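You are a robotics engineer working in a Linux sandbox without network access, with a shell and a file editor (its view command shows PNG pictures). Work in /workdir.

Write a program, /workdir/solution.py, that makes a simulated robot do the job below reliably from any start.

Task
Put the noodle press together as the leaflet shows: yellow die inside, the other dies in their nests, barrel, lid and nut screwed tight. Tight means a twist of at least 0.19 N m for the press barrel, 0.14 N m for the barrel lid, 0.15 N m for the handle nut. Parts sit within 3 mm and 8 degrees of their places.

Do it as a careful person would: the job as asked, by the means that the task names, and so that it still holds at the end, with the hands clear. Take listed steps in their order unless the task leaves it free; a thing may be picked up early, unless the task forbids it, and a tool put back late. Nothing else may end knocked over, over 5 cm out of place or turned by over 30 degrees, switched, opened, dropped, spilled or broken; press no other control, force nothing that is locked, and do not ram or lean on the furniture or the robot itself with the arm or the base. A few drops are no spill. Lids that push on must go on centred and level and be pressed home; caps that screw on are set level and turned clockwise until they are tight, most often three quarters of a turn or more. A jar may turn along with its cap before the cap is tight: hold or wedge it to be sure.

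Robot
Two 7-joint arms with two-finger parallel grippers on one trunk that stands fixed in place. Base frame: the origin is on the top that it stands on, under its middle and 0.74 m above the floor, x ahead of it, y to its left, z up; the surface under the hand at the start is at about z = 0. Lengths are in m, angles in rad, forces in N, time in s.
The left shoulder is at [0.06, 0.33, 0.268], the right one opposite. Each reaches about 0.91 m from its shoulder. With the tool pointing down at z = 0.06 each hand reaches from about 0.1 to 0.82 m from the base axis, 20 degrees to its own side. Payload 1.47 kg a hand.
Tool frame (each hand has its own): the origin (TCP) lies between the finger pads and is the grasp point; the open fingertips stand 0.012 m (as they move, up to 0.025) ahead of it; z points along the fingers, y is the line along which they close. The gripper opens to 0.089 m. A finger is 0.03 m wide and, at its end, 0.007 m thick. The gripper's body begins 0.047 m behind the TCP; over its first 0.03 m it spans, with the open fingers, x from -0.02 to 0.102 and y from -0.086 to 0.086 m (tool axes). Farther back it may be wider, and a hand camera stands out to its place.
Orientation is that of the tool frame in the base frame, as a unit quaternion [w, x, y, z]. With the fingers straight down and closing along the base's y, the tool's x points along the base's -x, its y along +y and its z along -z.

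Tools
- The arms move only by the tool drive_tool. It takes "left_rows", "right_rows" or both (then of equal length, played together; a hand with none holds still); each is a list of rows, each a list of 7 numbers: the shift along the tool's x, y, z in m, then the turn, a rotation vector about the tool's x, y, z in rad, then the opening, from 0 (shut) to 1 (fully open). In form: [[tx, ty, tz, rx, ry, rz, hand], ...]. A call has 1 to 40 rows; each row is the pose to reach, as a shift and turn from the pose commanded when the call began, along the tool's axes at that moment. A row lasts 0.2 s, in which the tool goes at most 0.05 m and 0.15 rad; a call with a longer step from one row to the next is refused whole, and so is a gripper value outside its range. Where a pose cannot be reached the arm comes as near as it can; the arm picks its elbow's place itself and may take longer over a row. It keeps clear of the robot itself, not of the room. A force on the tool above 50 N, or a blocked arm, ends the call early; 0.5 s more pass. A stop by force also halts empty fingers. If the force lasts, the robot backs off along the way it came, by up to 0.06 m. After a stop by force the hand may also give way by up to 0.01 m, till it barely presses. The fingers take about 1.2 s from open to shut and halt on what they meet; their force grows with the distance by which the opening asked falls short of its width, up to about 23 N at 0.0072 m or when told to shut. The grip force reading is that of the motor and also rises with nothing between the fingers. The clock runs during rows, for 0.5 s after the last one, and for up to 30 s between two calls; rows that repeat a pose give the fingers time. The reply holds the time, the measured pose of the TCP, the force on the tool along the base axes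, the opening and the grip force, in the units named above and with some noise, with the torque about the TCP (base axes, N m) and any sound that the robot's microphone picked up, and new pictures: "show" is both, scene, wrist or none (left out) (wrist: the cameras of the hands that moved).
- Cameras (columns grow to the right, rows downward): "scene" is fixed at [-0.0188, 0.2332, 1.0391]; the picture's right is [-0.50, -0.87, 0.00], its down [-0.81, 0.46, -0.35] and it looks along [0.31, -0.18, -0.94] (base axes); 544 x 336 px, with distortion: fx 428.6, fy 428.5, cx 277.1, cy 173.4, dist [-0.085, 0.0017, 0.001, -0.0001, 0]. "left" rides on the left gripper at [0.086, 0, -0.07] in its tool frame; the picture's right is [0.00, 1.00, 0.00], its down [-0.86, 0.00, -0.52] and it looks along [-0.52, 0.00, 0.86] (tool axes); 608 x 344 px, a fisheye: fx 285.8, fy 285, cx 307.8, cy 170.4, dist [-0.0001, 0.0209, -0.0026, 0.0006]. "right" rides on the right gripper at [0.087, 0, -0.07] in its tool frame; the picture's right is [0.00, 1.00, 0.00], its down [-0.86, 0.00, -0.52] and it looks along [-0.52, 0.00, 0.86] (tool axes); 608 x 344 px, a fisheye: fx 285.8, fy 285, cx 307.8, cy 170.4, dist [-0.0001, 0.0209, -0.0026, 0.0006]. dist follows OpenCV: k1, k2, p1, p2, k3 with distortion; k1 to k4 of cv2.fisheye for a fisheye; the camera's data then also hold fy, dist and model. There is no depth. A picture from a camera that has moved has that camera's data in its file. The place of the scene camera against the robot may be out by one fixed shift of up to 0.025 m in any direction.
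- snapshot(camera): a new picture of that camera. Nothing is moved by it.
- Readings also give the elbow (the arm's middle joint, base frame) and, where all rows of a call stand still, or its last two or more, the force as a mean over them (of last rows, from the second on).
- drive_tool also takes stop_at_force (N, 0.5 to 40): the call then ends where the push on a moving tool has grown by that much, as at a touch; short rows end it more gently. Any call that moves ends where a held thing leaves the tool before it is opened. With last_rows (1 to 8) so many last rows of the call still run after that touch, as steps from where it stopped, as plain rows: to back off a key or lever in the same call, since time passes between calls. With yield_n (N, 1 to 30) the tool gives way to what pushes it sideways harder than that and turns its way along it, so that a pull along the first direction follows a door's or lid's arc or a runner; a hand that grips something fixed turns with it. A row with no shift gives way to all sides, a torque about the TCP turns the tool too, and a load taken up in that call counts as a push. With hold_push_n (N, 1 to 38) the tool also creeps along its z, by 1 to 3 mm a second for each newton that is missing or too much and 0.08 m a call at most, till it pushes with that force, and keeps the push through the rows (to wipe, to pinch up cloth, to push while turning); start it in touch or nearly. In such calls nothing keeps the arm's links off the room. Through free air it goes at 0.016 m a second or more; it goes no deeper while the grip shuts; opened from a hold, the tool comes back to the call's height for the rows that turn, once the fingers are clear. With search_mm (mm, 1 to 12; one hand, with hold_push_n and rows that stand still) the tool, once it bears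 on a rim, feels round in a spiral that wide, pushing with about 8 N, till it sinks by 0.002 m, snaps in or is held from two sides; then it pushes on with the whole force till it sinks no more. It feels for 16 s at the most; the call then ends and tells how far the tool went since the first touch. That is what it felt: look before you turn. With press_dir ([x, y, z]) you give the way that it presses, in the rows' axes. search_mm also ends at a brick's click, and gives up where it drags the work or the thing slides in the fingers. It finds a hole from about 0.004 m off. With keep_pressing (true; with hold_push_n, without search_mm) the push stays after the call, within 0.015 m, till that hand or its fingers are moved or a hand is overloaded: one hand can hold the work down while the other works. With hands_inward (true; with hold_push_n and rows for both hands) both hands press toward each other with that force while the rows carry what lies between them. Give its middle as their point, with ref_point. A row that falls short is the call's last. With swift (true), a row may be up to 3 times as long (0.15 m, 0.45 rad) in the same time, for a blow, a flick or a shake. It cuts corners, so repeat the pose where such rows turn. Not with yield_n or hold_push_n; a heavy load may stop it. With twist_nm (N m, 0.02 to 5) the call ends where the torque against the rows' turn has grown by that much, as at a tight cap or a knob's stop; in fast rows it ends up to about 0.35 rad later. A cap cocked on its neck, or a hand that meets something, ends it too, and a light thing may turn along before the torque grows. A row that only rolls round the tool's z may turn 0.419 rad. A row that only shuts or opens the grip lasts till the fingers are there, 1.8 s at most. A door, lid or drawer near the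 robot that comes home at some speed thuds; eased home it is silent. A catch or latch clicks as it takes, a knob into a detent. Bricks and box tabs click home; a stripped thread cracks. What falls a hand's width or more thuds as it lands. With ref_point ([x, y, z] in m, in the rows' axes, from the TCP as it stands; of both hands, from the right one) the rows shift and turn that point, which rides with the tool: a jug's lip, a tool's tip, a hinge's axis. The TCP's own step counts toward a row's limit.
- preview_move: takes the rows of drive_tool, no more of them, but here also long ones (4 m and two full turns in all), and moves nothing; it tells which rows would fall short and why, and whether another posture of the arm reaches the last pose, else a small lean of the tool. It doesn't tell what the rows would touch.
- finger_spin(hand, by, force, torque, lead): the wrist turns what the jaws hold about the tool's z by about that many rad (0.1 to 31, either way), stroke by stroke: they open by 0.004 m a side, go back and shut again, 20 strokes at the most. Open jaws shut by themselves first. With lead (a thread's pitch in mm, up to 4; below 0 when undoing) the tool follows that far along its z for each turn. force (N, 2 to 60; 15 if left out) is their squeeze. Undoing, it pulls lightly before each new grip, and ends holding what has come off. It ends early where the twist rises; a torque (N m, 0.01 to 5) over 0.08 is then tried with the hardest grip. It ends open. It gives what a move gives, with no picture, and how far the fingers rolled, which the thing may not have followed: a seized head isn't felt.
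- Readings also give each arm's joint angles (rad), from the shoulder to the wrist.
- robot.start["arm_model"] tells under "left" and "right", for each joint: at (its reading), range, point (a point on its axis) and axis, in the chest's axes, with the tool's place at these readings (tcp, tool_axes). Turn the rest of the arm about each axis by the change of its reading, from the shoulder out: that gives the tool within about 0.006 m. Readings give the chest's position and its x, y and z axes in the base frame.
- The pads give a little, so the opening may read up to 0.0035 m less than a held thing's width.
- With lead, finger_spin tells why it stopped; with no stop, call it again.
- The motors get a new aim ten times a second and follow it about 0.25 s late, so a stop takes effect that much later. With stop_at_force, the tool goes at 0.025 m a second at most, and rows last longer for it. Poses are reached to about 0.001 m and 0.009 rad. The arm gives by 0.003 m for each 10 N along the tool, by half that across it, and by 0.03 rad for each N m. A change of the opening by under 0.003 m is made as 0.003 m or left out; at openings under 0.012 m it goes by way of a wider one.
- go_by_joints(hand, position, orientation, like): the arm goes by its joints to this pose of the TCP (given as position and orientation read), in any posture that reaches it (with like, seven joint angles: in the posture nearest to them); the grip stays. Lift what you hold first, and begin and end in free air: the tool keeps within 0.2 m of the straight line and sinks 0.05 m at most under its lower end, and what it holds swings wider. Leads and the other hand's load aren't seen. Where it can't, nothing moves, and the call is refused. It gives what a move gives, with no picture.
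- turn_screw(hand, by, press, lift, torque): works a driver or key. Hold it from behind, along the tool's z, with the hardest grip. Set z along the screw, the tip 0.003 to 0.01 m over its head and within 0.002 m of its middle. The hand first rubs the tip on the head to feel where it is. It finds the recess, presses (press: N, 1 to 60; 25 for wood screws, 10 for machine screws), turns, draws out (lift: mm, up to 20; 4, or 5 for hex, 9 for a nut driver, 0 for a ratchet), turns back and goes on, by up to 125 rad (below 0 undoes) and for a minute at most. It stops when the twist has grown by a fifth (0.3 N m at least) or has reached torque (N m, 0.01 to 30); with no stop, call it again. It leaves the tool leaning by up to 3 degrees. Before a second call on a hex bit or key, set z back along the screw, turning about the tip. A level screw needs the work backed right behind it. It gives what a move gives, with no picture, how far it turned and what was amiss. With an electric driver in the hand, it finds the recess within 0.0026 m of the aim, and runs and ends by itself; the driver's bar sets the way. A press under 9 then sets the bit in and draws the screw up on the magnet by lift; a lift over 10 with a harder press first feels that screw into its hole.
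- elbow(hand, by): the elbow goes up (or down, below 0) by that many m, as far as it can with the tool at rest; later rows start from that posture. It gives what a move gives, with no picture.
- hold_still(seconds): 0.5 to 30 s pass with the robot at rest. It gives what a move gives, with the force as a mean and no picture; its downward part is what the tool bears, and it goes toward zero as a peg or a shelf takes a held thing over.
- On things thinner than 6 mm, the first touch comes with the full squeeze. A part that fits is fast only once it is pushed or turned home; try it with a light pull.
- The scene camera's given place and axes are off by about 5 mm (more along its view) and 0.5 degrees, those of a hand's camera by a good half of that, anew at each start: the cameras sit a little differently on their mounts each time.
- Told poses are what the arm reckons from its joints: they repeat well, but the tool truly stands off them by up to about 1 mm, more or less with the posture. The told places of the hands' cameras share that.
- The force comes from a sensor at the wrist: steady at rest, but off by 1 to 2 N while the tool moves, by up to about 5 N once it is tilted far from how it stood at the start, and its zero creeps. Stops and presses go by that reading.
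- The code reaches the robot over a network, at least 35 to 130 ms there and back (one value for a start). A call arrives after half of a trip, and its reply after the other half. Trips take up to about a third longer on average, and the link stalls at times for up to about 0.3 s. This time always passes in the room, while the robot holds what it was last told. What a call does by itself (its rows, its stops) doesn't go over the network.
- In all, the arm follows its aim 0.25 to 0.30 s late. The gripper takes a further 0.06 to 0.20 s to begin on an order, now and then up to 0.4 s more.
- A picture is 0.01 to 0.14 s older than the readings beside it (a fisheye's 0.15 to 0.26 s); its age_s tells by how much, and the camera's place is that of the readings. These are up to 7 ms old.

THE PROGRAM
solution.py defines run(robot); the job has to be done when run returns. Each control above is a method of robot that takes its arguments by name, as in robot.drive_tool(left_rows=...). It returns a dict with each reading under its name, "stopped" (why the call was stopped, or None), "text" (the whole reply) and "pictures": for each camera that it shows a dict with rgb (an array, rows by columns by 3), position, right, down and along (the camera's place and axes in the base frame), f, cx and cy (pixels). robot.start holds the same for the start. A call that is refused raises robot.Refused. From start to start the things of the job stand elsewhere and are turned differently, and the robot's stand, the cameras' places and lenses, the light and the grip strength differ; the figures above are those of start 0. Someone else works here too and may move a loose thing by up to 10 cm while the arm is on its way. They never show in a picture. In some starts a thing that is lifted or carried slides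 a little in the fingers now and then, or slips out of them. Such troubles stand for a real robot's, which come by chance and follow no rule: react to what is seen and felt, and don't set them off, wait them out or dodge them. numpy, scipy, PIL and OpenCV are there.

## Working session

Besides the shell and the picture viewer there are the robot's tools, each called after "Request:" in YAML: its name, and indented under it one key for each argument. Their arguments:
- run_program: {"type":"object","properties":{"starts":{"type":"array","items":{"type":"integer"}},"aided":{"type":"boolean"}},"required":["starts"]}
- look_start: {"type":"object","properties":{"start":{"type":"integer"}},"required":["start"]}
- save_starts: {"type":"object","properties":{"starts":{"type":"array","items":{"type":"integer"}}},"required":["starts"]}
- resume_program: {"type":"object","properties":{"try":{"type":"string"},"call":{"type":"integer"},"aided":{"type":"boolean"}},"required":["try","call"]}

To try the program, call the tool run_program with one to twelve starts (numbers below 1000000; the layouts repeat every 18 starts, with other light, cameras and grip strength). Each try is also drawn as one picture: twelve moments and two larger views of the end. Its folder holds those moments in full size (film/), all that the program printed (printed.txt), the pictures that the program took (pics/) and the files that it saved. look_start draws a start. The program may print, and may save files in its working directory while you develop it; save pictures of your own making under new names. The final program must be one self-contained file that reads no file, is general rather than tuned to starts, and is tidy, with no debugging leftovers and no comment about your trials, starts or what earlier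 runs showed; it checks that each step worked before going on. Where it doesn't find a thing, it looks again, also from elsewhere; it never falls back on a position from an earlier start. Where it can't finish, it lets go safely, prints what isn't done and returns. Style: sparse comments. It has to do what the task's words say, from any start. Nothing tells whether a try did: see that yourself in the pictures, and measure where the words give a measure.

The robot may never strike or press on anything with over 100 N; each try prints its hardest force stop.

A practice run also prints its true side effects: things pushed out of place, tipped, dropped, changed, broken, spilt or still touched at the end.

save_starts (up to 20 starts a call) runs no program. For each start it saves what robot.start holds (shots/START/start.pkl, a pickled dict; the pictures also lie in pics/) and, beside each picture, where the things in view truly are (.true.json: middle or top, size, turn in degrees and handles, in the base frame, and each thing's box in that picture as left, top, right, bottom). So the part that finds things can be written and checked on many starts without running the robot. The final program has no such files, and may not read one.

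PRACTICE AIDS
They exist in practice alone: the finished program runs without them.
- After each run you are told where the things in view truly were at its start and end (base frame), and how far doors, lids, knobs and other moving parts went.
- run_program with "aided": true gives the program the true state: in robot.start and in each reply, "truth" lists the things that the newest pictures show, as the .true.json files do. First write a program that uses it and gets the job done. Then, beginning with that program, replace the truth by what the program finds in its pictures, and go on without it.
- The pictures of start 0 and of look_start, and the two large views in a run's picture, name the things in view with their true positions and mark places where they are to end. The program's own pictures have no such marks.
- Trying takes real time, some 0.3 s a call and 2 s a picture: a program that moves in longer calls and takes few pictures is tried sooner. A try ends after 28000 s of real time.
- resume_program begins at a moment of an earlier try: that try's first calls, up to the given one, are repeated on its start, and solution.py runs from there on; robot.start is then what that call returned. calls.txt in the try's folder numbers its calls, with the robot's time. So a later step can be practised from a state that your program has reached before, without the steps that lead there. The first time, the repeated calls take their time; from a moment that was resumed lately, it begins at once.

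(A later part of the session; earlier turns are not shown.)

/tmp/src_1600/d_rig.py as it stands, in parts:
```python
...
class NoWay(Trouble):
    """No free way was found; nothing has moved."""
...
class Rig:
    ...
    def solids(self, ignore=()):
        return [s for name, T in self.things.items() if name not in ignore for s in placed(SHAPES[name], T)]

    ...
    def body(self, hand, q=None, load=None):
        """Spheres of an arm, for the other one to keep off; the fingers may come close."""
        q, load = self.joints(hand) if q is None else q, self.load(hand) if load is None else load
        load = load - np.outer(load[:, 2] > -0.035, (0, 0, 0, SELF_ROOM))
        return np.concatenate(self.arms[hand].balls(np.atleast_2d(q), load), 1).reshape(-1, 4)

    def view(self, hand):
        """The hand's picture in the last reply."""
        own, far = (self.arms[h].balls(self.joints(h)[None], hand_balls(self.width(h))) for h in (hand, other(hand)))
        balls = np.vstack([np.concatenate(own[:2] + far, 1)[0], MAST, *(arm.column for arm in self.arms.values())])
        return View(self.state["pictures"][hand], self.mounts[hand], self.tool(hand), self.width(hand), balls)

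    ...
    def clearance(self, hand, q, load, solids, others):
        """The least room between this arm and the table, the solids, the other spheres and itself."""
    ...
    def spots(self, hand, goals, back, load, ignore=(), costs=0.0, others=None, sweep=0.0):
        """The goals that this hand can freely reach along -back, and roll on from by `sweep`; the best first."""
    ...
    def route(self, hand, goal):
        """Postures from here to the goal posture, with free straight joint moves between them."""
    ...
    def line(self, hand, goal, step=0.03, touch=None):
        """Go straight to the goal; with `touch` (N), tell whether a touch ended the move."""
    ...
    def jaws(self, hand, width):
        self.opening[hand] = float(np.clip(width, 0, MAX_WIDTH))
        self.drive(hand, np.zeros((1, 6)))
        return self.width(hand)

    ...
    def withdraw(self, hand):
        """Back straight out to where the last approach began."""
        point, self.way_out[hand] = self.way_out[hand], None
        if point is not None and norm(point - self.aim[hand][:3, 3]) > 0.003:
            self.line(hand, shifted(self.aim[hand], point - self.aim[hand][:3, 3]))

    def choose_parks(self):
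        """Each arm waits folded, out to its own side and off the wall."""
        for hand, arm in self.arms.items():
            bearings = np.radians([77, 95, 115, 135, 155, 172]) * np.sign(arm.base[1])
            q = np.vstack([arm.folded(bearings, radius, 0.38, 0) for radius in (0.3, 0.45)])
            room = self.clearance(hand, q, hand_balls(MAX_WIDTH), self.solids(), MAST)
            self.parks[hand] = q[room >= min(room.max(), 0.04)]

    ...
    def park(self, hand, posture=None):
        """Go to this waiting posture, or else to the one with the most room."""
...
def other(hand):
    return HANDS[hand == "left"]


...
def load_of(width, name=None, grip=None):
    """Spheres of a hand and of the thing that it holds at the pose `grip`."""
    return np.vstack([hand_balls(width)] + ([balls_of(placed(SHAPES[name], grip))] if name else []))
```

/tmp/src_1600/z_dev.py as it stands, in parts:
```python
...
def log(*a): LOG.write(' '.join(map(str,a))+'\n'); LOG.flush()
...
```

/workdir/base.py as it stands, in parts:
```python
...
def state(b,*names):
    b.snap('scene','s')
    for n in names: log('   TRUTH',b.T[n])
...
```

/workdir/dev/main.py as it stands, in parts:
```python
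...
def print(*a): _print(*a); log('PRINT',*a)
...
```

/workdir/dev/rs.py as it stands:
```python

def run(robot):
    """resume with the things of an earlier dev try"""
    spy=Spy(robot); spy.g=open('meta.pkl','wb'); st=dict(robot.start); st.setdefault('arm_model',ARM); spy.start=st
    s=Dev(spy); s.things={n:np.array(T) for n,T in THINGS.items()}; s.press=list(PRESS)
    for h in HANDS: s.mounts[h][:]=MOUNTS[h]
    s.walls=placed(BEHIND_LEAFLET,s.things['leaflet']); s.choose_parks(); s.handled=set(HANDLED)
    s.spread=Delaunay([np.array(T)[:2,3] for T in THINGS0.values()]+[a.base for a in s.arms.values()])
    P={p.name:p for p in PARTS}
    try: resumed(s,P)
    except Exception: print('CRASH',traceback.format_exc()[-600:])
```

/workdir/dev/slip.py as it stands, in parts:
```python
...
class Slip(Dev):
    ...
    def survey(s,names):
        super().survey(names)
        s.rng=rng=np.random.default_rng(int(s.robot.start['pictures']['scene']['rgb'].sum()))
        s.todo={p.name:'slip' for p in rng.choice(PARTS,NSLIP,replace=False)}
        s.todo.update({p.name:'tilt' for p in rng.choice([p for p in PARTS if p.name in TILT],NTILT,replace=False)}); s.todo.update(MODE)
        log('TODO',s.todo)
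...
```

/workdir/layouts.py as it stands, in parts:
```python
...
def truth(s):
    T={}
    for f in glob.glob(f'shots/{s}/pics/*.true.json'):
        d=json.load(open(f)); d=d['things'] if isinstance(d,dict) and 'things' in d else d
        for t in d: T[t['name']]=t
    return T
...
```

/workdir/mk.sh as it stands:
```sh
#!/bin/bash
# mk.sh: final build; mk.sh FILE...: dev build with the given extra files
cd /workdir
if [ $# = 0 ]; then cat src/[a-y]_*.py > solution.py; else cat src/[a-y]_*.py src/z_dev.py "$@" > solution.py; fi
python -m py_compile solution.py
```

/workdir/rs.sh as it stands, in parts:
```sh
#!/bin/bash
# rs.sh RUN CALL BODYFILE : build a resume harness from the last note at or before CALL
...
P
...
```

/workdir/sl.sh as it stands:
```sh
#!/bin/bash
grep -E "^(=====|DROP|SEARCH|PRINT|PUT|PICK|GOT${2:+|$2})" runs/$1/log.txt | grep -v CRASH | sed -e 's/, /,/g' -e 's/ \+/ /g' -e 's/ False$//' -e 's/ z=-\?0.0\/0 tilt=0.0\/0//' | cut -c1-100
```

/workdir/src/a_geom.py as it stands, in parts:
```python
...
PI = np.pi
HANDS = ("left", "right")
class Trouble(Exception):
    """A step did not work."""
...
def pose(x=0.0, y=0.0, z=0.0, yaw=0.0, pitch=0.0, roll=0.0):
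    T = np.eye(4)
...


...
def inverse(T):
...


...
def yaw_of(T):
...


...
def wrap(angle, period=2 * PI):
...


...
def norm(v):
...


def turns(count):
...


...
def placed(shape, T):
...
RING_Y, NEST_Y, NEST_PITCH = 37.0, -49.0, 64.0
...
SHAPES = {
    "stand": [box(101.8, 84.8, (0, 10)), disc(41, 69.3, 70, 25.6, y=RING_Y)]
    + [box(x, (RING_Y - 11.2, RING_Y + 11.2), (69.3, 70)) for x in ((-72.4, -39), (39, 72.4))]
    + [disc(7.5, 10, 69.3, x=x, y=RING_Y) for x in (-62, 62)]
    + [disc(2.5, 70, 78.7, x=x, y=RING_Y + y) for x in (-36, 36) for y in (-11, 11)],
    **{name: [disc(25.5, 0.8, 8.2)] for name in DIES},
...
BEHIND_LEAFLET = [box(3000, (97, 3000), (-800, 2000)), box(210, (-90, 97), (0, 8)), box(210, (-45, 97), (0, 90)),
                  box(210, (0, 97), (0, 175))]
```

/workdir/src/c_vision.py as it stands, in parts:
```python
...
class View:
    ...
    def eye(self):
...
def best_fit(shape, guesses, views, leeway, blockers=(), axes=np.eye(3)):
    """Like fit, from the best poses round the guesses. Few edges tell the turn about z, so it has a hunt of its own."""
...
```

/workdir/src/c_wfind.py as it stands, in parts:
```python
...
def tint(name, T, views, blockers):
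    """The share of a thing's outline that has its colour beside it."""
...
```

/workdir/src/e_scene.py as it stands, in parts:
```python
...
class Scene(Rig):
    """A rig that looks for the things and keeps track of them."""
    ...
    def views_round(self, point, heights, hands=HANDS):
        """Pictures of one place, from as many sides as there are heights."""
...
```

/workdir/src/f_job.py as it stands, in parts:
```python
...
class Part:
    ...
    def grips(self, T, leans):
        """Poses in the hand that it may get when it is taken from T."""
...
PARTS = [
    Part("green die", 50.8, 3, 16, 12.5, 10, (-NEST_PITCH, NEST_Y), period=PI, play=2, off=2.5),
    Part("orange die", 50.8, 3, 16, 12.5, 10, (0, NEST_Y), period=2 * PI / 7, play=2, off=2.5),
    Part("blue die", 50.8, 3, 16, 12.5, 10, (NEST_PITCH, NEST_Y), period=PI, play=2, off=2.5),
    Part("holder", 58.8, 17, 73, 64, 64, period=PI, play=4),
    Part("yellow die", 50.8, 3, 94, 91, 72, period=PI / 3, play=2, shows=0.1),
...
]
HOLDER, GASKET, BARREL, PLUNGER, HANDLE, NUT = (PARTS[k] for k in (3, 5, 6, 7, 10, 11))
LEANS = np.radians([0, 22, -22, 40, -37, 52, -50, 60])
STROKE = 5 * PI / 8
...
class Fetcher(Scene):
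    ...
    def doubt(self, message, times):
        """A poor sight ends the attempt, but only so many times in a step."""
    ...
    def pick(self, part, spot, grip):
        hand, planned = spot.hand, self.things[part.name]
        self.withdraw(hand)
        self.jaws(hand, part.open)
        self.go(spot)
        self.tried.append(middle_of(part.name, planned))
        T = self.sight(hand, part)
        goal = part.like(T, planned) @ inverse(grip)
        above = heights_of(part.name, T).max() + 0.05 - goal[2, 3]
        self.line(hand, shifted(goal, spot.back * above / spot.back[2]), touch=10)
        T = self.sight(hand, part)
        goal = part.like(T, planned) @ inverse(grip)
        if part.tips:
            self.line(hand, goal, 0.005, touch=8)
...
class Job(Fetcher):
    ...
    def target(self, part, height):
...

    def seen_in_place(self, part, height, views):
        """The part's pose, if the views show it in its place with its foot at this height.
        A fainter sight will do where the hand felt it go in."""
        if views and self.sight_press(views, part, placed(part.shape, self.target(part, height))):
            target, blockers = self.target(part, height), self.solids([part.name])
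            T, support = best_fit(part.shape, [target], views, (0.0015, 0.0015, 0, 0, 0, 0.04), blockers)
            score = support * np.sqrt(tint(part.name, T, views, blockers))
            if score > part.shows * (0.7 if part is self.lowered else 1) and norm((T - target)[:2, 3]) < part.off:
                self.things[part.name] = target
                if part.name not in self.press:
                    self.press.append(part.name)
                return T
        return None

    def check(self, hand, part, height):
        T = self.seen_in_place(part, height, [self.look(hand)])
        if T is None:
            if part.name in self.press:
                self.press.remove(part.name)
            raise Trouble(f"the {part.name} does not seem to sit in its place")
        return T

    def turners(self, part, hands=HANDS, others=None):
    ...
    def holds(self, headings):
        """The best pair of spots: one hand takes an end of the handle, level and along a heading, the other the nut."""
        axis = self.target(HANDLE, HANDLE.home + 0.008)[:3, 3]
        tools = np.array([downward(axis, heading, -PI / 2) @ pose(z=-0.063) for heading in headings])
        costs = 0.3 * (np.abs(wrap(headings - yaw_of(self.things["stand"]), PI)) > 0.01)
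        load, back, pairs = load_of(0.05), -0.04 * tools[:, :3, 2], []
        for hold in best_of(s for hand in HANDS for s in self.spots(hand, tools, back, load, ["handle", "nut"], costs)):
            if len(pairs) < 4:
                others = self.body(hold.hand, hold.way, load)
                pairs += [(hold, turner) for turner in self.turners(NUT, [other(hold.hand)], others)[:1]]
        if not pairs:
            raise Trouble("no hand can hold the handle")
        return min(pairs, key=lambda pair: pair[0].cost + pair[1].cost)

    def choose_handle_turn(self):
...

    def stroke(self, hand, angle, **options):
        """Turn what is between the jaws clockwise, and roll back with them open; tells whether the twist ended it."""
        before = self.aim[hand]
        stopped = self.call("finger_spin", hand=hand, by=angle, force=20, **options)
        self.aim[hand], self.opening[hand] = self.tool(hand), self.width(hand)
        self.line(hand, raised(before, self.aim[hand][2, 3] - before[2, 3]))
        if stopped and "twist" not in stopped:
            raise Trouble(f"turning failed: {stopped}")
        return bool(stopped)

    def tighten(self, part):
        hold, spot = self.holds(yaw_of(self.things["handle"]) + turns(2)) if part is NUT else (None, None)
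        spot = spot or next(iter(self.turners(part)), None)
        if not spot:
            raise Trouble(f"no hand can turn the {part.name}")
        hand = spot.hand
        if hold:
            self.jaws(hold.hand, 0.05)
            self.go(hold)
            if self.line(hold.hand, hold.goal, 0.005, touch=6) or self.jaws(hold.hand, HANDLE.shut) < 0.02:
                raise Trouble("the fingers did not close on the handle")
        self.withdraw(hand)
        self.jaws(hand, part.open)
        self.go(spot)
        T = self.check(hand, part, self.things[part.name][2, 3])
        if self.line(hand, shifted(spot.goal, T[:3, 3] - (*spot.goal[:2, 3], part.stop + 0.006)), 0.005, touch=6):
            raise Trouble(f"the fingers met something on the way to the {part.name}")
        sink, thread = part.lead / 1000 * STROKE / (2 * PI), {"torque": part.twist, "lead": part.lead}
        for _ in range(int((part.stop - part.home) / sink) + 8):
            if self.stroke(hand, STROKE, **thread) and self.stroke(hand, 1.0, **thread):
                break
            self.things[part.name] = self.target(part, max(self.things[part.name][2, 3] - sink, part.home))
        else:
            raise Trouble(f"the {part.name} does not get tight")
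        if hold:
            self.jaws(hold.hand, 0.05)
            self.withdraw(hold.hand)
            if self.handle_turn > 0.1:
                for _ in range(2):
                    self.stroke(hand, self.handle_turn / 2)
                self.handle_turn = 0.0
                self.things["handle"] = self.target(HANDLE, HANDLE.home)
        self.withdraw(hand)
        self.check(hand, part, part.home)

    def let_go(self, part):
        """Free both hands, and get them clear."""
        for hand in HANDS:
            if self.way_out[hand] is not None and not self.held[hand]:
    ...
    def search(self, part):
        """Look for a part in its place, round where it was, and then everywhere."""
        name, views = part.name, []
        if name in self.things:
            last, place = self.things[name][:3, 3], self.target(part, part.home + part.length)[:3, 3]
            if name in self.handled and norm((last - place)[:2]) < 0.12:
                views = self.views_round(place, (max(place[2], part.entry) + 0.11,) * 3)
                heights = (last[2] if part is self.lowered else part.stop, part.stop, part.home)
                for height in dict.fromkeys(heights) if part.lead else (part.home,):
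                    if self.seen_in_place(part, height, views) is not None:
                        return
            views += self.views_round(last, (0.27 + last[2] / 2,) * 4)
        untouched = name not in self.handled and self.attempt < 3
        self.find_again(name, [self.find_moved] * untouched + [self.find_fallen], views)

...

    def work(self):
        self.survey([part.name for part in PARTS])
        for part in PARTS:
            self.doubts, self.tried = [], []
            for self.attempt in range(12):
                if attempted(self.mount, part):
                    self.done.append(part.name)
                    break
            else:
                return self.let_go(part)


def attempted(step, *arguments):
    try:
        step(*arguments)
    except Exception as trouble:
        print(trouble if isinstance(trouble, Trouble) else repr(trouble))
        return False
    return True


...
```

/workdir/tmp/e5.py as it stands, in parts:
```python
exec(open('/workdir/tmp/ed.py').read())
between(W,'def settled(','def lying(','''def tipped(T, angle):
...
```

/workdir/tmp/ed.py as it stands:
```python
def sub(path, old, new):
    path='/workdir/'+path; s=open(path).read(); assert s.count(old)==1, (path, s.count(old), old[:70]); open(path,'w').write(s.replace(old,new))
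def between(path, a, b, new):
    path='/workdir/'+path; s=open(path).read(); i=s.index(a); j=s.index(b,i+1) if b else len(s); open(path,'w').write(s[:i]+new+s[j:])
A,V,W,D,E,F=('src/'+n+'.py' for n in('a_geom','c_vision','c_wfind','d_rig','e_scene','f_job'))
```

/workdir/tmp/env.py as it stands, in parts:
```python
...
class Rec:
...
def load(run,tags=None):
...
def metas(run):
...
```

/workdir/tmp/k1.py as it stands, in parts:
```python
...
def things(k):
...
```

```bash
cd /workdir && cat > /tmp/e.py <<'E'
exec(open('/workdir/tmp/ed.py').read())
sub(F,'''    def seen_in_place(self, part, height, views):
        """The part's pose, if the views show it in its place with its foot at this height.
        A fainter sight will do where the hand felt it go in."""
''','''    def sight_handle(self, views):
        """The handle turns freely with the plunger; note it where it has done so."""
        believed, blockers = self.target(HANDLE, HANDLE.home), self.solids(["handle"])
        guesses = [believed @ pose(yaw=yaw) for yaw in turns(32)[:16]]
        T, support = best_fit(HANDLE.shape, guesses, views, (0.001, 0.001, 0, 0, 0, 0.06), blockers)
        turn = wrap(yaw_of(T) - yaw_of(believed), PI)
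        if abs(turn) > 0.07 and support * np.sqrt(tint("handle", T, views, blockers)) > 0.24:
            self.handle_turn = (self.handle_turn + turn) % PI
            self.things["handle"] = self.target(HANDLE, HANDLE.home)

    def seen_in_place(self, part, height, views):
        """The part's pose, if the views show it in its place with its foot at this height.
        A fainter sight will do where the hand felt it go in."""
        if views and part in (HANDLE, NUT):
            self.sight_handle(views)
''')
sub(F,'''                raise Trouble("the fingers did not close on the handle")
''','''                self.press.remove(part.name)
                raise Trouble("the fingers did not close on the handle")
''')
sub(F,'''            if self.handle_turn > 0.1:
                for _ in range(2):''','''            if self.handle_askew():
                for _ in range(2):''')
sub(F,'''        self.check(hand, part, part.home)

''','''        self.check(hand, part, part.home)
        if self.handle_askew():
            self.doubt("the handle is not in line with the stand's arms", 2)

''')
sub(F,'''    def stroke(self, hand, angle''','''    def handle_askew(self):
        return abs(wrap(self.handle_turn, PI)) > 0.09

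    def stroke(self, hand, angle''')
sub(F,'''            if name in self.handled and norm((last - place)[:2]) < 0.12:''','''            if name in self.handled and (norm((last - place)[:2]) < 0.12 or self.attempt > 1):''')
between(F,'    def work(self):','\n\ndef attempted','''    def step(self, part, first=0):
        self.doubts, self.tried = [], []
        for self.attempt in range(first, 12):
            if attempted(self.mount, part):
                return self.done.append(part.name)
        self.let_go(part)
        raise Trouble(f"giving up on the {part.name}")

    def work(self):
        self.survey([part.name for part in PARTS])
        for part in PARTS:
            self.step(part)
        # Something that fell may have jolted a die out of its nest.
        self.attempt, views = 0, self.views_round(self.target(NESTED[1], 0)[:3, 3], (0.18,) * 4)
        for part in NESTED:
            self.lowered = part
            if self.seen_in_place(part, part.home, views) is None:
                self.press.remove(part.name)
                self.done.remove(part.name)
                self.step(part, 1)
''')
sub(F,'HOLDER, GASKET, BARREL, PLUNGER, HANDLE, NUT = (PARTS[k] for k in (3, 5, 6, 7, 10, 11))\n','NESTED = PARTS[:3]\nHOLDER, GASKET, BARREL, PLUNGER, HANDLE, NUT = (PARTS[k] for k in (3, 5, 6, 7, 10, 11))\n')
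E
python /tmp/e.py; grep -n "def wrap" -A3 src/a_geom.py; cat >> tmp/env.py <<'E'

def some_views(run,keep):
    """views of the records for which keep(record) holds, read one by one"""
    M=metas(run); f=open(f'/workdir/runs/{run}/views.pkl','rb'); r=Scene(Rec(pickle.load(f))); V=[]
    for h in HANDS: r.mounts[h][:]=M[0]['mounts'][h]
    try:
        while 1:
            x=pickle.load(f)
            if not keep(x,M): continue
            r.state=x['state']
            for h,p in x['state']['pictures'].items():
                v=r.view(h); v.hand,v.tag,v.rgb,v.n,v.raw=h,x['tag'],p['rgb'],x['n'],x['truth']; V.append(v)
    except EOFError: pass
    return r,V,M
E
cat > /tmp/p6.py <<'E'
exec(open('/workdir/tmp/env.py').read())
for RUN in sys.argv[1:]:
    r,V,M=some_views(RUN,lambda x,M: x['tag'] in('check buffer ring','check handle'))
    out=[]
    for m in M:
        if m['meta'] not in('check buffer ring',): continue
        vs=[v for v in V if v.n==m['n']+1]
        if not vs: continue
        v=vs[0]; r.things=dict(m['things'])
        base=r.things['stand']@pose(0,RING_Y/1000,0.187)
        g=[base@pose(yaw=y) for y in turns(32)[:16]]
        T,sup=best_fit(SHAPES['handle'],g,[v],(0.001,0.001,0,0,0,0.06),r.solids(['handle']))
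        out.append(f"{sup*np.sqrt(tint('handle',T,[v],r.solids(['handle']))):.2f}")
    print(RUN[-3:],*out,end='; ',flush=True)
E
OMP_NUM_THREADS=1 timeout 150 python /tmp/p6.py $(ls runs | grep -E "^0(51|53|47|48)")
```

```text
74:def wrap(angle, period=2 * PI):
75-    return (angle + period / 2) % period - period / 2
76-
77-
115 0.03; 121 0.02; 122 0.03; 123 0.02; 124 0.03; 125 0.03; 126 0.04; 127 0.06; 128 0.02; 129 0.02; 130 0.01; 143 0.02; 131 0.03; 132 0.02; 133 0.04; 134 0.02; 135 0.03; 136 0.03; 003 0.02; 004 0.04; 
```

```bash
cd /workdir && sed -i 's/blockers)) > 0.24:/blockers)) > HANDLE.shows:/' src/f_job.py && ./sl.sh 056_start139 | sed -n '/===== handle/,$p' | head -12; grep -n "^#8[45][0-9]" runs/056_start138/log.txt | tail -3 | cut -c1-90; tail -2 runs/056_start138/calls.txt | cut -c1-100
cat > /tmp/body.py <<'E'
def resumed(s,P):
    s.done=[p.name for p in PARTS]
    s.survey=lambda n: None
    real=s.step
    s.step=lambda p,first=0: real(p,first) if first else None
    s.work()
    print(s.done)
    for h in HANDS: s.park(h)
E
./rs.sh 056_start138 846 /tmp/body.py
```

```text
===== handle call 735 cpu 235
PICK handle right 0.4 lean 0
DROP handle [0.444 0.043 0.276]
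PRINT the handle slipped out
SEARCH handle err=[1.5,0.4] z=187.0/187 tilt=0.0/0 yaw=-71/-52 True
===== nut call 770 cpu 241
PICK nut left 0.3 lean 0
===== tighten nut call 797
PRINT the fingers did not close on the handle
===== tighten nut call 809
PRINT the fingers did not close on the handle
===== tighten nut call 815
1053:#851 go_by r t=2174.3 p=[0.3964, -0.3199, 0.2446] F=[2.3, -1.7, 0.8] w=0.05 g=0.2 q7=
1054:#852 go_by r t=2175.8 p=[0.3058, -0.4896, 0.273] F=[1.1, -0.6, 0.6] w=0.05 g=0.1 q7=0
1055:#853 go_by r t=2177.3 p=[0.1273, -0.6225, 0.3802] F=[-0.8, -0.5, 0.6] w=0.05 g=0.0 q7
852 2175.8 s go_by_joints
853 2177.3 s go_by_joints
# check nut at 845
```

Request:
resume_program:
  try: "056_start138"
  call: 853
  aided: true

```text
start 138: the program ran to its end; ended at 2453 s after 109 calls; force stops 0; side effects: none; picture: runs/057_start138/film.png
truly, at the start (base frame, m): press stand middle [0.393, -0.198, 0.04], turned 94.0 degrees; thin noodle die middle [0.326, 0.048, 0.005], turned -143.0 degrees; flat noodle die middle [0.446, -0.031, 0.005], turned 132.0 degrees; thick noodle die middle [0.237, -0.042, 0.005], turned 41.0 degrees; wide noodle die middle [0.596, 0.047, 0.005], turned 77.0 degrees; die holder middle [0.149, 0.123, 0.015], turned 167.0 degrees; barrel gasket middle [0.348, 0.153, 0.017], turned -126.0 degrees; press plunger middle [0.327, -0.659, 0.066], turned 63.0 degrees; buffer ring middle [0.51, -0.598, 0.006], turned 28.0 degrees; press handle middle [0.322, -0.446, 0.008], turned -92.0 degrees; press barrel middle [0.454, -0.431, 0.028], turned 34.0 degrees; barrel lid middle [0.222, -0.456, 0.009], turned 121.0 degrees; handle nut middle [0.174, -0.532, 0.009], turned 106.0 degrees; wooden rest middle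 [0.348, 0.153, 0.007], turned -126.0 degrees; leaflet middle [0.658, -0.247, 0.133], turned -92.0 degrees
truly, at the end (base frame, m): press stand middle [0.393, -0.198, 0.04], turned 94.0 degrees; flat noodle die middle [0.446, -0.257, 0.015], turned -81.0 degrees; thick noodle die middle [0.441, -0.194, 0.015], turned -62.0 degrees; wide noodle die middle [0.436, -0.131, 0.015], turned -86.0 degrees; die holder middle [0.355, -0.2, 0.079], turned 94.0 degrees; buffer ring middle [0.356, -0.2, 0.177], turned 52.0 degrees; press handle middle [0.355, -0.2, 0.195], turned -86.0 degrees; press barrel middle [0.355, -0.2, 0.126], turned -162.0 degrees; barrel lid middle [0.355, -0.2, 0.162], turned 168.0 degrees; handle nut middle [0.355, -0.2, 0.211], turned 54.0 degrees
['green die', 'blue die', 'holder', 'yellow die', 'gasket', 'barrel', 'plunger', 'lid', 'buffer ring', 'handle', 'nut', 'orange die']
```

```bash
cd /workdir; grep -E "^(CHECK|SEARCH|PICK|PRINT|CLOSE|PUT)" runs/057_start138/log.txt | cut -c1-110; cat > /tmp/body.py <<'E'
def resumed(s,P):
    s.handle_turn=(yaw_of(s.things['handle'])-yaw_of(s.things['stand']))%PI
    print(s.handle_turn)
    s.done=[p.name for p in PARTS[:11]]
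    s.survey=lambda n: None
    real=s.step
    s.step=lambda p,first=0: real(p,first) if first or p is NUT else None
    s.work()
    print(s.done)
    for h in HANDS: s.park(h)
E
./rs.sh 056_start139 797 /tmp/body.py
```

```text
CHECK green die err=[0.1, -0.5] z=10.0/10 tilt=0.0/0 yaw=96/-81 s=0.48 off [1.4, 0.2] true=[0.446, -0.257, 0.0
CHECK orange die err=[0.2, 0.3] z=10.0/10 tilt=0.0/7 yaw=96/94 s=0.35 off [-3.0, 0.0] true=[0.438, -0.194, 0.0
CHECK orange die err=[0.4, 0.4] z=10.0/10 tilt=0.0/7 yaw=93/94 s=0.28 off [-3.4, -0.2] true=[0.438, -0.194, 0.
CLOSE orange die s=0.53 4 [ 0.438 -0.194  0.019] tilt 6 up
SEARCH orange die err=[0.2, 0.0] z=14.7/10 tilt=6.3/7 yaw=-112/94 False
PICK orange die right 1.8 lean 6
PUT orange die 0.2 [0.46   0.03   0.0315]
PICK orange die right 0.6 lean 0
CHECK orange die err=[-1.5, 0.8] z=10.0/10 tilt=0.0/0 yaw=92/-62 s=0.53 off [-0.7, 0.2] true=[0.441, -0.194, 0
CHECK blue die err=[0.6, 1.2] z=10.0/10 tilt=0.0/0 yaw=98/-86 s=0.53 off [0.3, 0.2] true=[0.436, -0.131, 0.015
PRINT ['green die', 'blue die', 'holder', 'yellow die', 'gasket', 'barrel', 'plunger', 'lid', 'buffer ring', '
# tighten nut at 797
```

```bash
cd /workdir && cat > dev/askew.py <<'E'

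_Dev=Dev
class Dev(_Dev):
    fooled=0; short=0
    def insert(s,h,p):
        super().insert(h,p)
        if p is HANDLE:
            s.handle_turn=(s.handle_turn-0.4)%PI; s.things['handle']=s.target(HANDLE,HANDLE.home); log('DROP belief 1',s.handle_turn)
    def tighten(s,p):
        if p is NUT and not s.fooled:
            s.fooled=1; log('DROP was',s.handle_turn)
            s.handle_turn=(s.handle_turn+0.35)%PI; s.things['handle']=s.target(HANDLE,HANDLE.home); log('DROP belief 2',s.handle_turn)
        return super().tighten(p)
    def stroke(s,h,a,**o):
        if not o and s.short<2: s.short+=1; a=max(a-0.15,0.1); log('DROP short stroke',a)
        return super().stroke(h,a,**o)
    def sight_handle(s,v):
        super().sight_handle(v); log('GOT handle',round(np.degrees(yaw_of(s.target(HANDLE,0)))),s.robot.truth['handle']['yaw'],round(s.handle_turn,2))
E
./mk.sh dev/main.py dev/askew.py
```

```text
(no output)
```

Request:
run_program:
  starts: [141,142]
  aided: true

```text
start 141: the program ran to its end; ended at 1395 s after 480 calls; force stops 0; side effects: none; picture: runs/058_start141/film.png
truly, at the start (base frame, m): press stand middle [0.354, -0.004, 0.04], turned -177.0 degrees; thin noodle die middle [0.169, 0.137, 0.005], turned 14.0 degrees; flat noodle die middle [0.403, 0.264, 0.005], turned 96.0 degrees; thick noodle die middle [0.208, 0.258, 0.005], turned -150.0 degrees; wide noodle die middle [0.362, 0.171, 0.005], turned 150.0 degrees; die holder middle [0.258, 0.357, 0.015], turned -161.0 degrees; barrel gasket middle [0.407, 0.374, 0.017], turned -96.0 degrees; press plunger middle [0.184, -0.161, 0.066], turned 146.0 degrees; buffer ring middle [0.363, -0.224, 0.006], turned 8.0 degrees; press handle middle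 [0.305, -0.319, 0.008], turned 120.0 degrees; press barrel middle [0.479, -0.357, 0.028], turned 49.0 degrees; barrel lid middle [0.159, 0.008, 0.009], turned 40.0 degrees; handle nut middle [0.266, -0.151, 0.009], turned -137.0 degrees; leaflet middle [0.623, -0.081, 0.133], turned -91.0 degrees; wooden rest middle [0.407, 0.374, 0.007], turned -96.0 degrees
truly, at the end (base frame, m): press stand middle [0.354, -0.004, 0.04], turned -177.0 degrees; flat noodle die middle [0.416, 0.048, 0.015], turned 2.0 degrees; thick noodle die middle [0.351, 0.045, 0.015], turned 78.0 degrees; wide noodle die middle [0.287, 0.042, 0.015], turned 3.0 degrees; die holder middle [0.355, -0.041, 0.079], turned -177.0 degrees; buffer ring middle [0.355, -0.041, 0.177], turned 75.0 degrees; press handle middle [0.355, -0.041, 0.195], turned 123.0 degrees; press barrel middle [0.355, -0.041, 0.126], turned 121.0 degrees; barrel lid middle [0.355, -0.041, 0.162], turned -135.0 degrees; handle nut middle [0.355, -0.041, 0.217], turned 69.0 degrees
the orange die is not where it was
no free way for the right arm
no hand can hold the handle
no free way for the right arm
no free way for the right arm
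no free way for the right arm
no free way for the right arm
no free way for the right arm
no free way for the right arm
no free way for the right arm
no free way for the right arm
no free way for the right arm
no free way for the right arm
giving up on the nut
not done: nut

start 142: the program ran to its end; ended at 1841 s after 662 calls; force stops 0; side effects: none; picture: runs/058_start142/film.png
truly, at the start (base frame, m): press stand middle [0.419, 0.187, 0.04], turned -71.0 degrees; thin noodle die middle [0.51, 0.379, 0.005], turned 77.0 degrees; flat noodle die middle [0.232, 0.198, 0.005], turned -87.0 degrees; thick noodle die middle [0.379, 0.371, 0.005], turned 79.0 degrees; wide noodle die middle [0.47, 0.514, 0.005], turned 41.0 degrees; die holder middle [0.147, 0.459, 0.015], turned -59.0 degrees; barrel gasket middle [0.321, 0.539, 0.017], turned -102.0 degrees; press plunger middle [0.519, 0.016, 0.066], turned 169.0 degrees; buffer ring middle [0.209, -0.172, 0.006], turned 154.0 degrees; press handle middle [0.313, -0.281, 0.008], turned -163.0 degrees; press barrel middle [0.152, -0.026, 0.028], turned -42.0 degrees; barrel lid middle [0.424, -0.164, 0.009], turned 34.0 degrees; handle nut middle [0.359, -0.011, 0.009], turned -124.0 degrees; leaflet middle [0.665, 0.131, 0.133], turned -89.0 degrees; wooden rest middle [0.321, 0.539, 0.007], turned -102.0 degrees
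truly, at the end (base frame, m): press stand middle [0.419, 0.187, 0.04], turned -71.0 degrees; flat noodle die middle [0.351, 0.232, 0.015], turned -71.0 degrees; thick noodle die middle [0.373, 0.171, 0.015], turned -70.0 degrees; wide noodle die middle [0.394, 0.11, 0.015], turned -71.0 degrees; die holder middle [0.454, 0.198, 0.079], turned 109.0 degrees; buffer ring middle [0.454, 0.198, 0.177], turned -104.0 degrees; press handle middle [0.454, 0.199, 0.195], turned -70.0 degrees; press barrel middle [0.454, 0.198, 0.126], turned -13.0 degrees; barrel lid middle [0.454, 0.198, 0.162], turned -134.0 degrees; handle nut middle [0.454, 0.199, 0.211], turned 106.0 degrees; wooden rest middle [0.321, 0.539, 0.007], turned -102.0 degrees
the blue die slipped out
the barrel slipped out
the fingers did not close on the handle
the handle is not in line with the stand's arms
the press is put together
```

```bash
cd /workdir; ./sl.sh 058_start141 | sed -n '/===== orange/,/===== blue/p;/===== handle/,$p' | head -40; echo; ./sl.sh 058_start142 | sed -n '/===== handle/,$p'; tail -32 runs/058_start141/log.txt | grep -v "^---\|PRINT\|=====" | sed 's/like=.*//' | cut -c1-130
```

```text
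===== orange die call 92 cpu 52
PICK orange die right 0.3 lean 0
PRINT the orange die is not where it was
SEARCH orange die err=[-0.0,1.7] yaw=-44/-147
PICK orange die right 0.3 lean 0
===== blue die call 143 cpu 66
===== handle call 422 cpu 157
PICK handle left 0.6 lean 0
DROP belief 1 1.6943951023931958
GOT handle -57 122.0 2.09
===== nut call 444 cpu 162
PICK nut left 0.3 lean 0
GOT handle -58 123.0 2.09
DROP was 2.090782377353566
DROP belief 2 2.440782377353566
===== tighten nut call 463
PRINT no free way for the right arm
===== tighten nut call 468
PRINT no hand can hold the handle
===== tighten nut call 468
PRINT no free way for the right arm
===== tighten nut call 469
PRINT no free way for the right arm
===== tighten nut call 470
PRINT no free way for the right arm
===== tighten nut call 471
PRINT no free way for the right arm
===== tighten nut call 472
PRINT no free way for the right arm
===== tighten nut call 473
PRINT no free way for the right arm
===== tighten nut call 474
PRINT no free way for the right arm
===== tighten nut call 475
PRINT no free way for the right arm
===== tighten nut call 476
PRINT no free way for the right arm
===== tighten nut call 477
PRINT no free way for the right arm
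PRINT giving up on the nut

===== handle call 471 cpu 172
PICK handle left 0.4 lean 0
DROP belief 1 2.741592653589793
GOT handle -70 109.0 0.0
===== nut call 493 cpu 179
PICK nut left 0.3 lean 0
GOT handle -70 110.0 0.0
DROP was 0.00447072076728583
DROP belief 2 0.3544707207672858
===== tighten nut call 513
PRINT the fingers did not close on the handle
GOT handle 101 101.0 2.99
SEARCH nut err=[0.9,3.5] z=209.0/209 tilt=0.0/0 yaw=-71/12 True
===== tighten nut call 531
GOT handle 101 102.0 2.99
DROP short stroke 1.3467242418908723
DROP short stroke 1.3467242418908723
GOT handle -53 -54.0 0.3
PRINT the handle is not in line with the stand's arms
===== tighten nut call 599
GOT handle -54 -54.0 0.3
GOT handle -71 -70.0 0.0
PRINT the press is put together
#472 drive r t=1265.4 p=[-0.3477, -0.5198, 0.38] F=[0.1, -0.3, 1.0] w=0.05 g=0.0 q7=0.007 Tz=-0.01   
#473 drive r t=1282.2 p=[-0.3477, -0.5198, 0.38] F=[0.1, -0.4, 0.9] w=0.05 g=0.0 q7=0.007 Tz=-0.02   
#474 drive r t=1301.0 p=[-0.3477, -0.5198, 0.38] F=[0.1, -0.3, 1.2] w=0.05 g=0.1 q7=0.007 Tz=-0.02   
#475 drive r t=1318.1 p=[-0.3477, -0.5198, 0.38] F=[0.1, -0.5, 1.2] w=0.05 g=0.0 q7=0.007 Tz=-0.02   
#476 drive r t=1336.5 p=[-0.3477, -0.5198, 0.38] F=[0.0, -0.2, 1.2] w=0.05 g=0.0 q7=0.007 Tz=-0.02   
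#477 drive r t=1355.2 p=[-0.3477, -0.5198, 0.38] F=[0.0, -0.4, 1.1] w=0.05 g=0.0 q7=0.007 Tz=-0.02   
#478 drive r t=1373.4 p=[-0.3477, -0.5198, 0.38] F=[0.0, -0.5, 1.0] w=0.05 g=0.1 q7=0.007 Tz=-0.02   
#479 go_by r t=1393.1 p=[-0.1054, -0.6656, 0.389] F=[0.2, -0.5, 1.2] w=0.05 g=0.0 q7=0.021 Tz=-0.01 dq=0.068   
#480 go_by r t=1394.6 p=[0.1273, -0.6214, 0.3801] F=[-0.3, -0.8, 1.1] w=0.05 g=0.0 q7=0.019 Tz=-0.02 dq=0.042   
```

```bash
cd /workdir && cat >> tmp/env.py <<'E'

def job_at(run,call):
    """a Job as it stood at the last note before this call; joints from the log's last picture"""
    M=metas(run); m=[x for x in M if x['n']<=call][-1]; f=open(f'/workdir/runs/{run}/views.pkl','rb'); st=pickle.load(f); last=None
    try:
        while 1:
            x=pickle.load(f)
            if x['n']>call: break
            last=x
    except EOFError: pass
    s=Job(Rec(dict(last['state'],arm_model=st['arm_model']))); s.things=dict(m['things']); s.press=list(m['press'])
    s.walls=placed(BEHIND_LEAFLET,s.things['leaflet']); s.choose_parks()
    s.spread=Delaunay([T[:2,3] for T in M[0]['things'].values()]+[a.base for a in s.arms.values()])
    return s
E
cat > /tmp/p7.py <<'E'
exec(open('/workdir/tmp/env.py').read())
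s=job_at('058_start141',470)
y0=yaw_of(s.things['stand']); print(np.degrees(y0),np.degrees(yaw_of(s.things['handle'])))
for h in HANDS: s.state[h+'_joint angles']=s.parks[h][0].tolist()
for d in np.radians([100,110,120,130,140,150]):
    s.handle_turn=d; s.things['handle']=s.target(HANDLE,HANDLE.home)
    try: hold,sp=s.holds(y0+d+turns(2))
    except Trouble as e: print(np.degrees(d),e); continue
    t=time.time()
    try: r=len(s.route(hold.hand,hold.way[1]))
    except NoWay: r='noway'
    a=s.arms[hold.hand]
    print(round(np.degrees(d)),hold.hand,hold.index,round(hold.cost,1),round(sp.cost,1),hold.way[1].round(2),'room',s.clearance(hold.hand,hold.way,load_of(0.05),s.solids(),s.body(other(hold.hand))),r,round(time.time()-t,1))
E
OMP_NUM_THREADS=1 timeout 200 python /tmp/p7.py
```

```text
-177.40478868833168 -37.55825975606487
100 right 1 1.1 0.5 [-1.61  1.47  1.38  2.55  0.06  0.86  1.32] room [0.012 0.02 ] 4 0.4
110 right 1 1.0 0.5 [-0.41  0.41  0.32  2.23  1.06  1.72  0.51] room [0.012 0.02 ] 3 0.2
120 right 1 0.9 0.5 [-0.58  0.6   0.59  2.04  0.87  1.69  0.65] room [0.012 0.02 ] 3 0.2
130.0 no hand can hold the handle
140 right 0 3.6 0.5 [ 1.67  0.57 -0.09  1.92 -0.98  1.92 -0.56] room [0.012 0.001] noway 16.1
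150 left 0 2.4 0.5 [ 1.26 -0.18  0.35  2.97 -1.98  1.38 -0.28] room [0.012 0.02 ] 4 0.7
```

```bash
cd /workdir && cat > /tmp/e.py <<'E'
exec(open('/workdir/tmp/ed.py').read())
sub(F,'raise Trouble("no hand can hold the handle")','raise NoWay("no hand can hold the handle")')
sub(F,'''    def stroke(self, hand, angle''','''    def swing_handle(self):
        """Turn the handle, with the plunger and the nut, to where it is best held."""
        tools, before = self.things["handle"] @ inverse(HANDLE.grips(np.eye(4), [0])), self.handle_turn
        self.choose_handle_turn()
        turn, self.handle_turn = wrap(before - self.handle_turn, PI), before
        load, built = load_of(NUT.open), ["handle", "nut"]
        for spot in best_of(s for h in HANDS for s in self.spots(h, tools, (0, 0, 0.07), load, built, sweep=turn))[:1]:
            self.jaws(spot.hand, NUT.open)
            self.go(spot)
            if not self.line(spot.hand, spot.goal, 0.005, touch=6):
                self.jaws(spot.hand, NUT.shut)
                self.line(spot.hand, spot.goal @ pose(yaw=turn))
                self.note_handle(before - turn)

    def hold_handle(self):
        """Take an end of the handle; gives that spot, and the other hand's for the nut."""
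        try:
            hold, spot = self.holds(yaw_of(self.things["handle"]) + turns(2))
            self.jaws(hold.hand, 0.05)
            self.go(hold)
        except NoWay:
            self.swing_handle()
            raise
        if self.line(hold.hand, hold.goal, 0.005, touch=6) or self.jaws(hold.hand, HANDLE.shut) < 0.02:
            self.press.remove("nut")
            raise Trouble("the fingers did not close on the handle")
        return hold, spot

    def stroke(self, hand, angle''')
between(F,'        hold, spot = self.holds(yaw_of(self.things["handle"]) + turns(2)) if part','        self.withdraw(hand)\n        self.jaws(hand, part.open)\n        self.go(spot)\n        T = self.check','''        hold, spot = self.hold_handle() if part is NUT else (None, next(iter(self.turners(part)), None))
        if not spot:
            raise Trouble(f"no hand can turn the {part.name}")
        hand = spot.hand
''')
sub(F,'''            self.handle_turn = (self.handle_turn + turn) % PI
            self.things["handle"] = self.target(HANDLE, HANDLE.home)
''','''            self.note_handle(self.handle_turn + turn)
''')
sub(F,'''                self.handle_turn = 0.0
                self.things["handle"] = self.target(HANDLE, HANDLE.home)
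''','''                self.note_handle(0.0)
''')
sub(F,'''    def sight_handle(self, views):''','''    def note_handle(self, turn):
        self.handle_turn = turn % PI
        self.things["handle"] = self.target(HANDLE, HANDLE.home)

    def sight_handle(self, views):''')
E
python /tmp/e.py; sed -n '/    def tighten/,/    def let_go/p' src/f_job.py; cat > /tmp/body.py <<'E'
def resumed(s,P):
    s.note_handle(2.0908)
    real=s.go; n=[0]
    def go(spot):
        if not n[0]:
            n[0]=1; s.arms['left'].random.random(3)
            choose=s.choose_handle_turn
            def once(): s.handle_turn=np.radians(140); s.choose_handle_turn=choose
            s.choose_handle_turn=once
            raise NoWay('injected')
        return real(spot)
    s.go=go
    sh=s.sight_handle
    def sight(v): sh(v); log('GOT handle',round(np.degrees(yaw_of(s.target(HANDLE,0)))),s.robot.truth['handle']['yaw'],round(s.handle_turn,2))
    s.sight_handle=sight
    s.done=[p.name for p in PARTS[:11]]
    s.survey=lambda n: None
    step=s.step
    s.step=lambda p,first=0: step(p,first) if first or p is NUT else None
    s.work()
    print(s.done)
    for h in HANDS: s.park(h)
E
./rs.sh 058_start141 463 /tmp/body.py; sed -n '/===== nut/,$p' runs/058_start141/log.txt | grep "^#46[0-5]" | sed 's/like=.*//' | cut -c1-100
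```

```text
    def tighten(self, part):
        hold, spot = self.hold_handle() if part is NUT else (None, next(iter(self.turners(part)), None))
        if not spot:
            raise Trouble(f"no hand can turn the {part.name}")
        hand = spot.hand
        self.withdraw(hand)
        self.jaws(hand, part.open)
        self.go(spot)
        T = self.check(hand, part, self.things[part.name][2, 3])
        if self.line(hand, shifted(spot.goal, T[:3, 3] - (*spot.goal[:2, 3], part.stop + 0.006)), 0.005, touch=6):
            raise Trouble(f"the fingers met something on the way to the {part.name}")
        sink, thread = part.lead / 1000 * STROKE / (2 * PI), {"torque": part.twist, "lead": part.lead}
        for _ in range(int((part.stop - part.home) / sink) + 8):
            if self.stroke(hand, STROKE, **thread) and self.stroke(hand, 1.0, **thread):
                break
            self.things[part.name] = self.target(part, max(self.things[part.name][2, 3] - sink, part.home))
        else:
            raise Trouble(f"the {part.name} does not get tight")
        if hold:
            self.jaws(hold.hand, 0.05)
            self.withdraw(hold.hand)
            if self.handle_askew():
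                for _ in range(2):
                    self.stroke(hand, self.handle_turn / 2)
                self.note_handle(0.0)
        self.withdraw(hand)
        self.check(hand, part, part.home)
        if self.handle_askew():
            self.doubt("the handle is not in line with the stand's arms", 2)

    def let_go(self, part):
# tighten nut at 463
#460 drive l t=1180.5 p=[0.3534, -0.0411, 0.2381] F=[0.1, -0.6, -0.8] w=0.026 g=27.1 q7=1.735 Tz=0.0
#461 drive l t=1181.5 p=[0.3533, -0.0409, 0.2392] F=[0.1, -0.6, 0.6] w=0.034 g=0.0 q7=1.735 Tz=0.0  
#462 drive l t=1182.5 p=[0.3556, -0.0391, 0.2823] F=[-0.2, -0.5, 0.5] w=0.034 g=0.2 q7=1.73 Tz=0.0  
#463 drive l t=1183.3 p=[0.3557, -0.0392, 0.2824] F=[-0.2, -0.5, 0.4] w=0.034 g=0.0 q7=1.73 Tz=0.0 {
#464 drive r t=1187.2 p=[-0.3476, -0.5204, 0.38] F=[0.3, -0.8, 1.4] w=0.05 g=0.0 q7=0.007 Tz=-0.02  
#465 go_by l t=1189.5 p=[0.4689, 0.1872, 0.3152] F=[-0.1, -0.5, 0.5] w=0.034 g=0.0 q7=1.297 Tz=0.0 d
```

Request:
resume_program:
  try: "058_start141"
  call: 463
  aided: true

```text
start 141: the program ran to its end; ended at 1623 s after 117 calls; force stops 0; side effects: none; picture: runs/059_start141/film.png
truly, at the start (base frame, m): press stand middle [0.354, -0.004, 0.04], turned -177.0 degrees; thin noodle die middle [0.169, 0.137, 0.005], turned 14.0 degrees; flat noodle die middle [0.403, 0.264, 0.005], turned 96.0 degrees; thick noodle die middle [0.208, 0.258, 0.005], turned -150.0 degrees; wide noodle die middle [0.362, 0.171, 0.005], turned 150.0 degrees; die holder middle [0.258, 0.357, 0.015], turned -161.0 degrees; barrel gasket middle [0.407, 0.374, 0.017], turned -96.0 degrees; press plunger middle [0.184, -0.161, 0.066], turned 146.0 degrees; buffer ring middle [0.363, -0.224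, 0.006], turned 8.0 degrees; press handle middle [0.305, -0.319, 0.008], turned 120.0 degrees; press barrel middle [0.479, -0.357, 0.028], turned 49.0 degrees; barrel lid middle [0.159, 0.008, 0.009], turned 40.0 degrees; handle nut middle [0.266, -0.151, 0.009], turned -137.0 degrees; leaflet middle [0.623, -0.081, 0.133], turned -91.0 degrees; wooden rest middle [0.407, 0.374, 0.007], turned -96.0 degrees
truly, at the end (base frame, m): press stand middle [0.354, -0.004, 0.04], turned -177.0 degrees; flat noodle die middle [0.416, 0.048, 0.015], turned 2.0 degrees; thick noodle die middle [0.351, 0.045, 0.015], turned 78.0 degrees; wide noodle die middle [0.287, 0.042, 0.015], turned 3.0 degrees; die holder middle [0.355, -0.04, 0.079], turned -177.0 degrees; buffer ring middle [0.355, -0.04, 0.177], turned 75.0 degrees; press handle middle [0.355, -0.04, 0.195], turned 3.0 degrees; press barrel middle [0.355, -0.04, 0.126], turned 122.0 degrees; barrel lid middle [0.355, -0.04, 0.162], turned -135.0 degrees; handle nut middle [0.355, -0.04, 0.211], turned -136.0 degrees
injected
no free way for the right arm
['green die', 'orange die', 'blue die', 'holder', 'yellow die', 'gasket', 'barrel', 'plunger', 'lid', 'buffer ring', 'handle', 'nut']
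```

```bash
cd /workdir && grep -hE "^(CHECK|GOT)" runs/059_start141/log.txt | cut -c1-95; grep -hE "^CHECK" runs/058_start142/log.txt | tail -3 | cut -c1-95; ./mk.sh && python tmp/unused.py; awk 'length>120' solution.py | wc -l; wc -l solution.py; cp solution.py tmp/solution_060.py
```

```text
GOT handle -57 123.0 2.09
CHECK nut err=[-0.8, 0.4] z=209.0/209 tilt=0.0/0 yaw=-179/70 s=0.44 off [-0.3, 0.3] true=[0.355
GOT handle -177 3.0 0.0
CHECK nut err=[-0.0, 1.0] z=203.0/203 tilt=0.0/0 yaw=-176/-136 s=0.44 off [-0.6, 0.5] true=[0.3
CHECK green die err=[-0.1, 1.8] z=10.0/10 tilt=0.0/0 yaw=-178/2 s=0.51 off [1.2, 1.7] true=[0.4
CHECK orange die err=[-0.3, 0.2] z=10.0/10 tilt=0.0/0 yaw=-177/78 s=0.50 off [-0.2, 0.1] true=[
CHECK blue die err=[-0.6, -0.3] z=10.0/10 tilt=0.0/0 yaw=-178/3 s=0.49 off [-0.8, -0.6] true=[0
CHECK green die err=[-0.6, 0.4] z=10.0/10 tilt=0.0/0 yaw=-69/-71 s=0.51 off [-1.1, 0.4] true=[0
CHECK orange die err=[-1.4, 0.1] z=10.0/10 tilt=0.0/0 yaw=-71/-70 s=0.46 off [-1.1, -0.5] true=
CHECK blue die err=[-0.0, 1.1] z=10.0/10 tilt=0.0/0 yaw=-71/-71 s=0.43 off [0.2, -0.3] true=[0.
0
1940 solution.py
```

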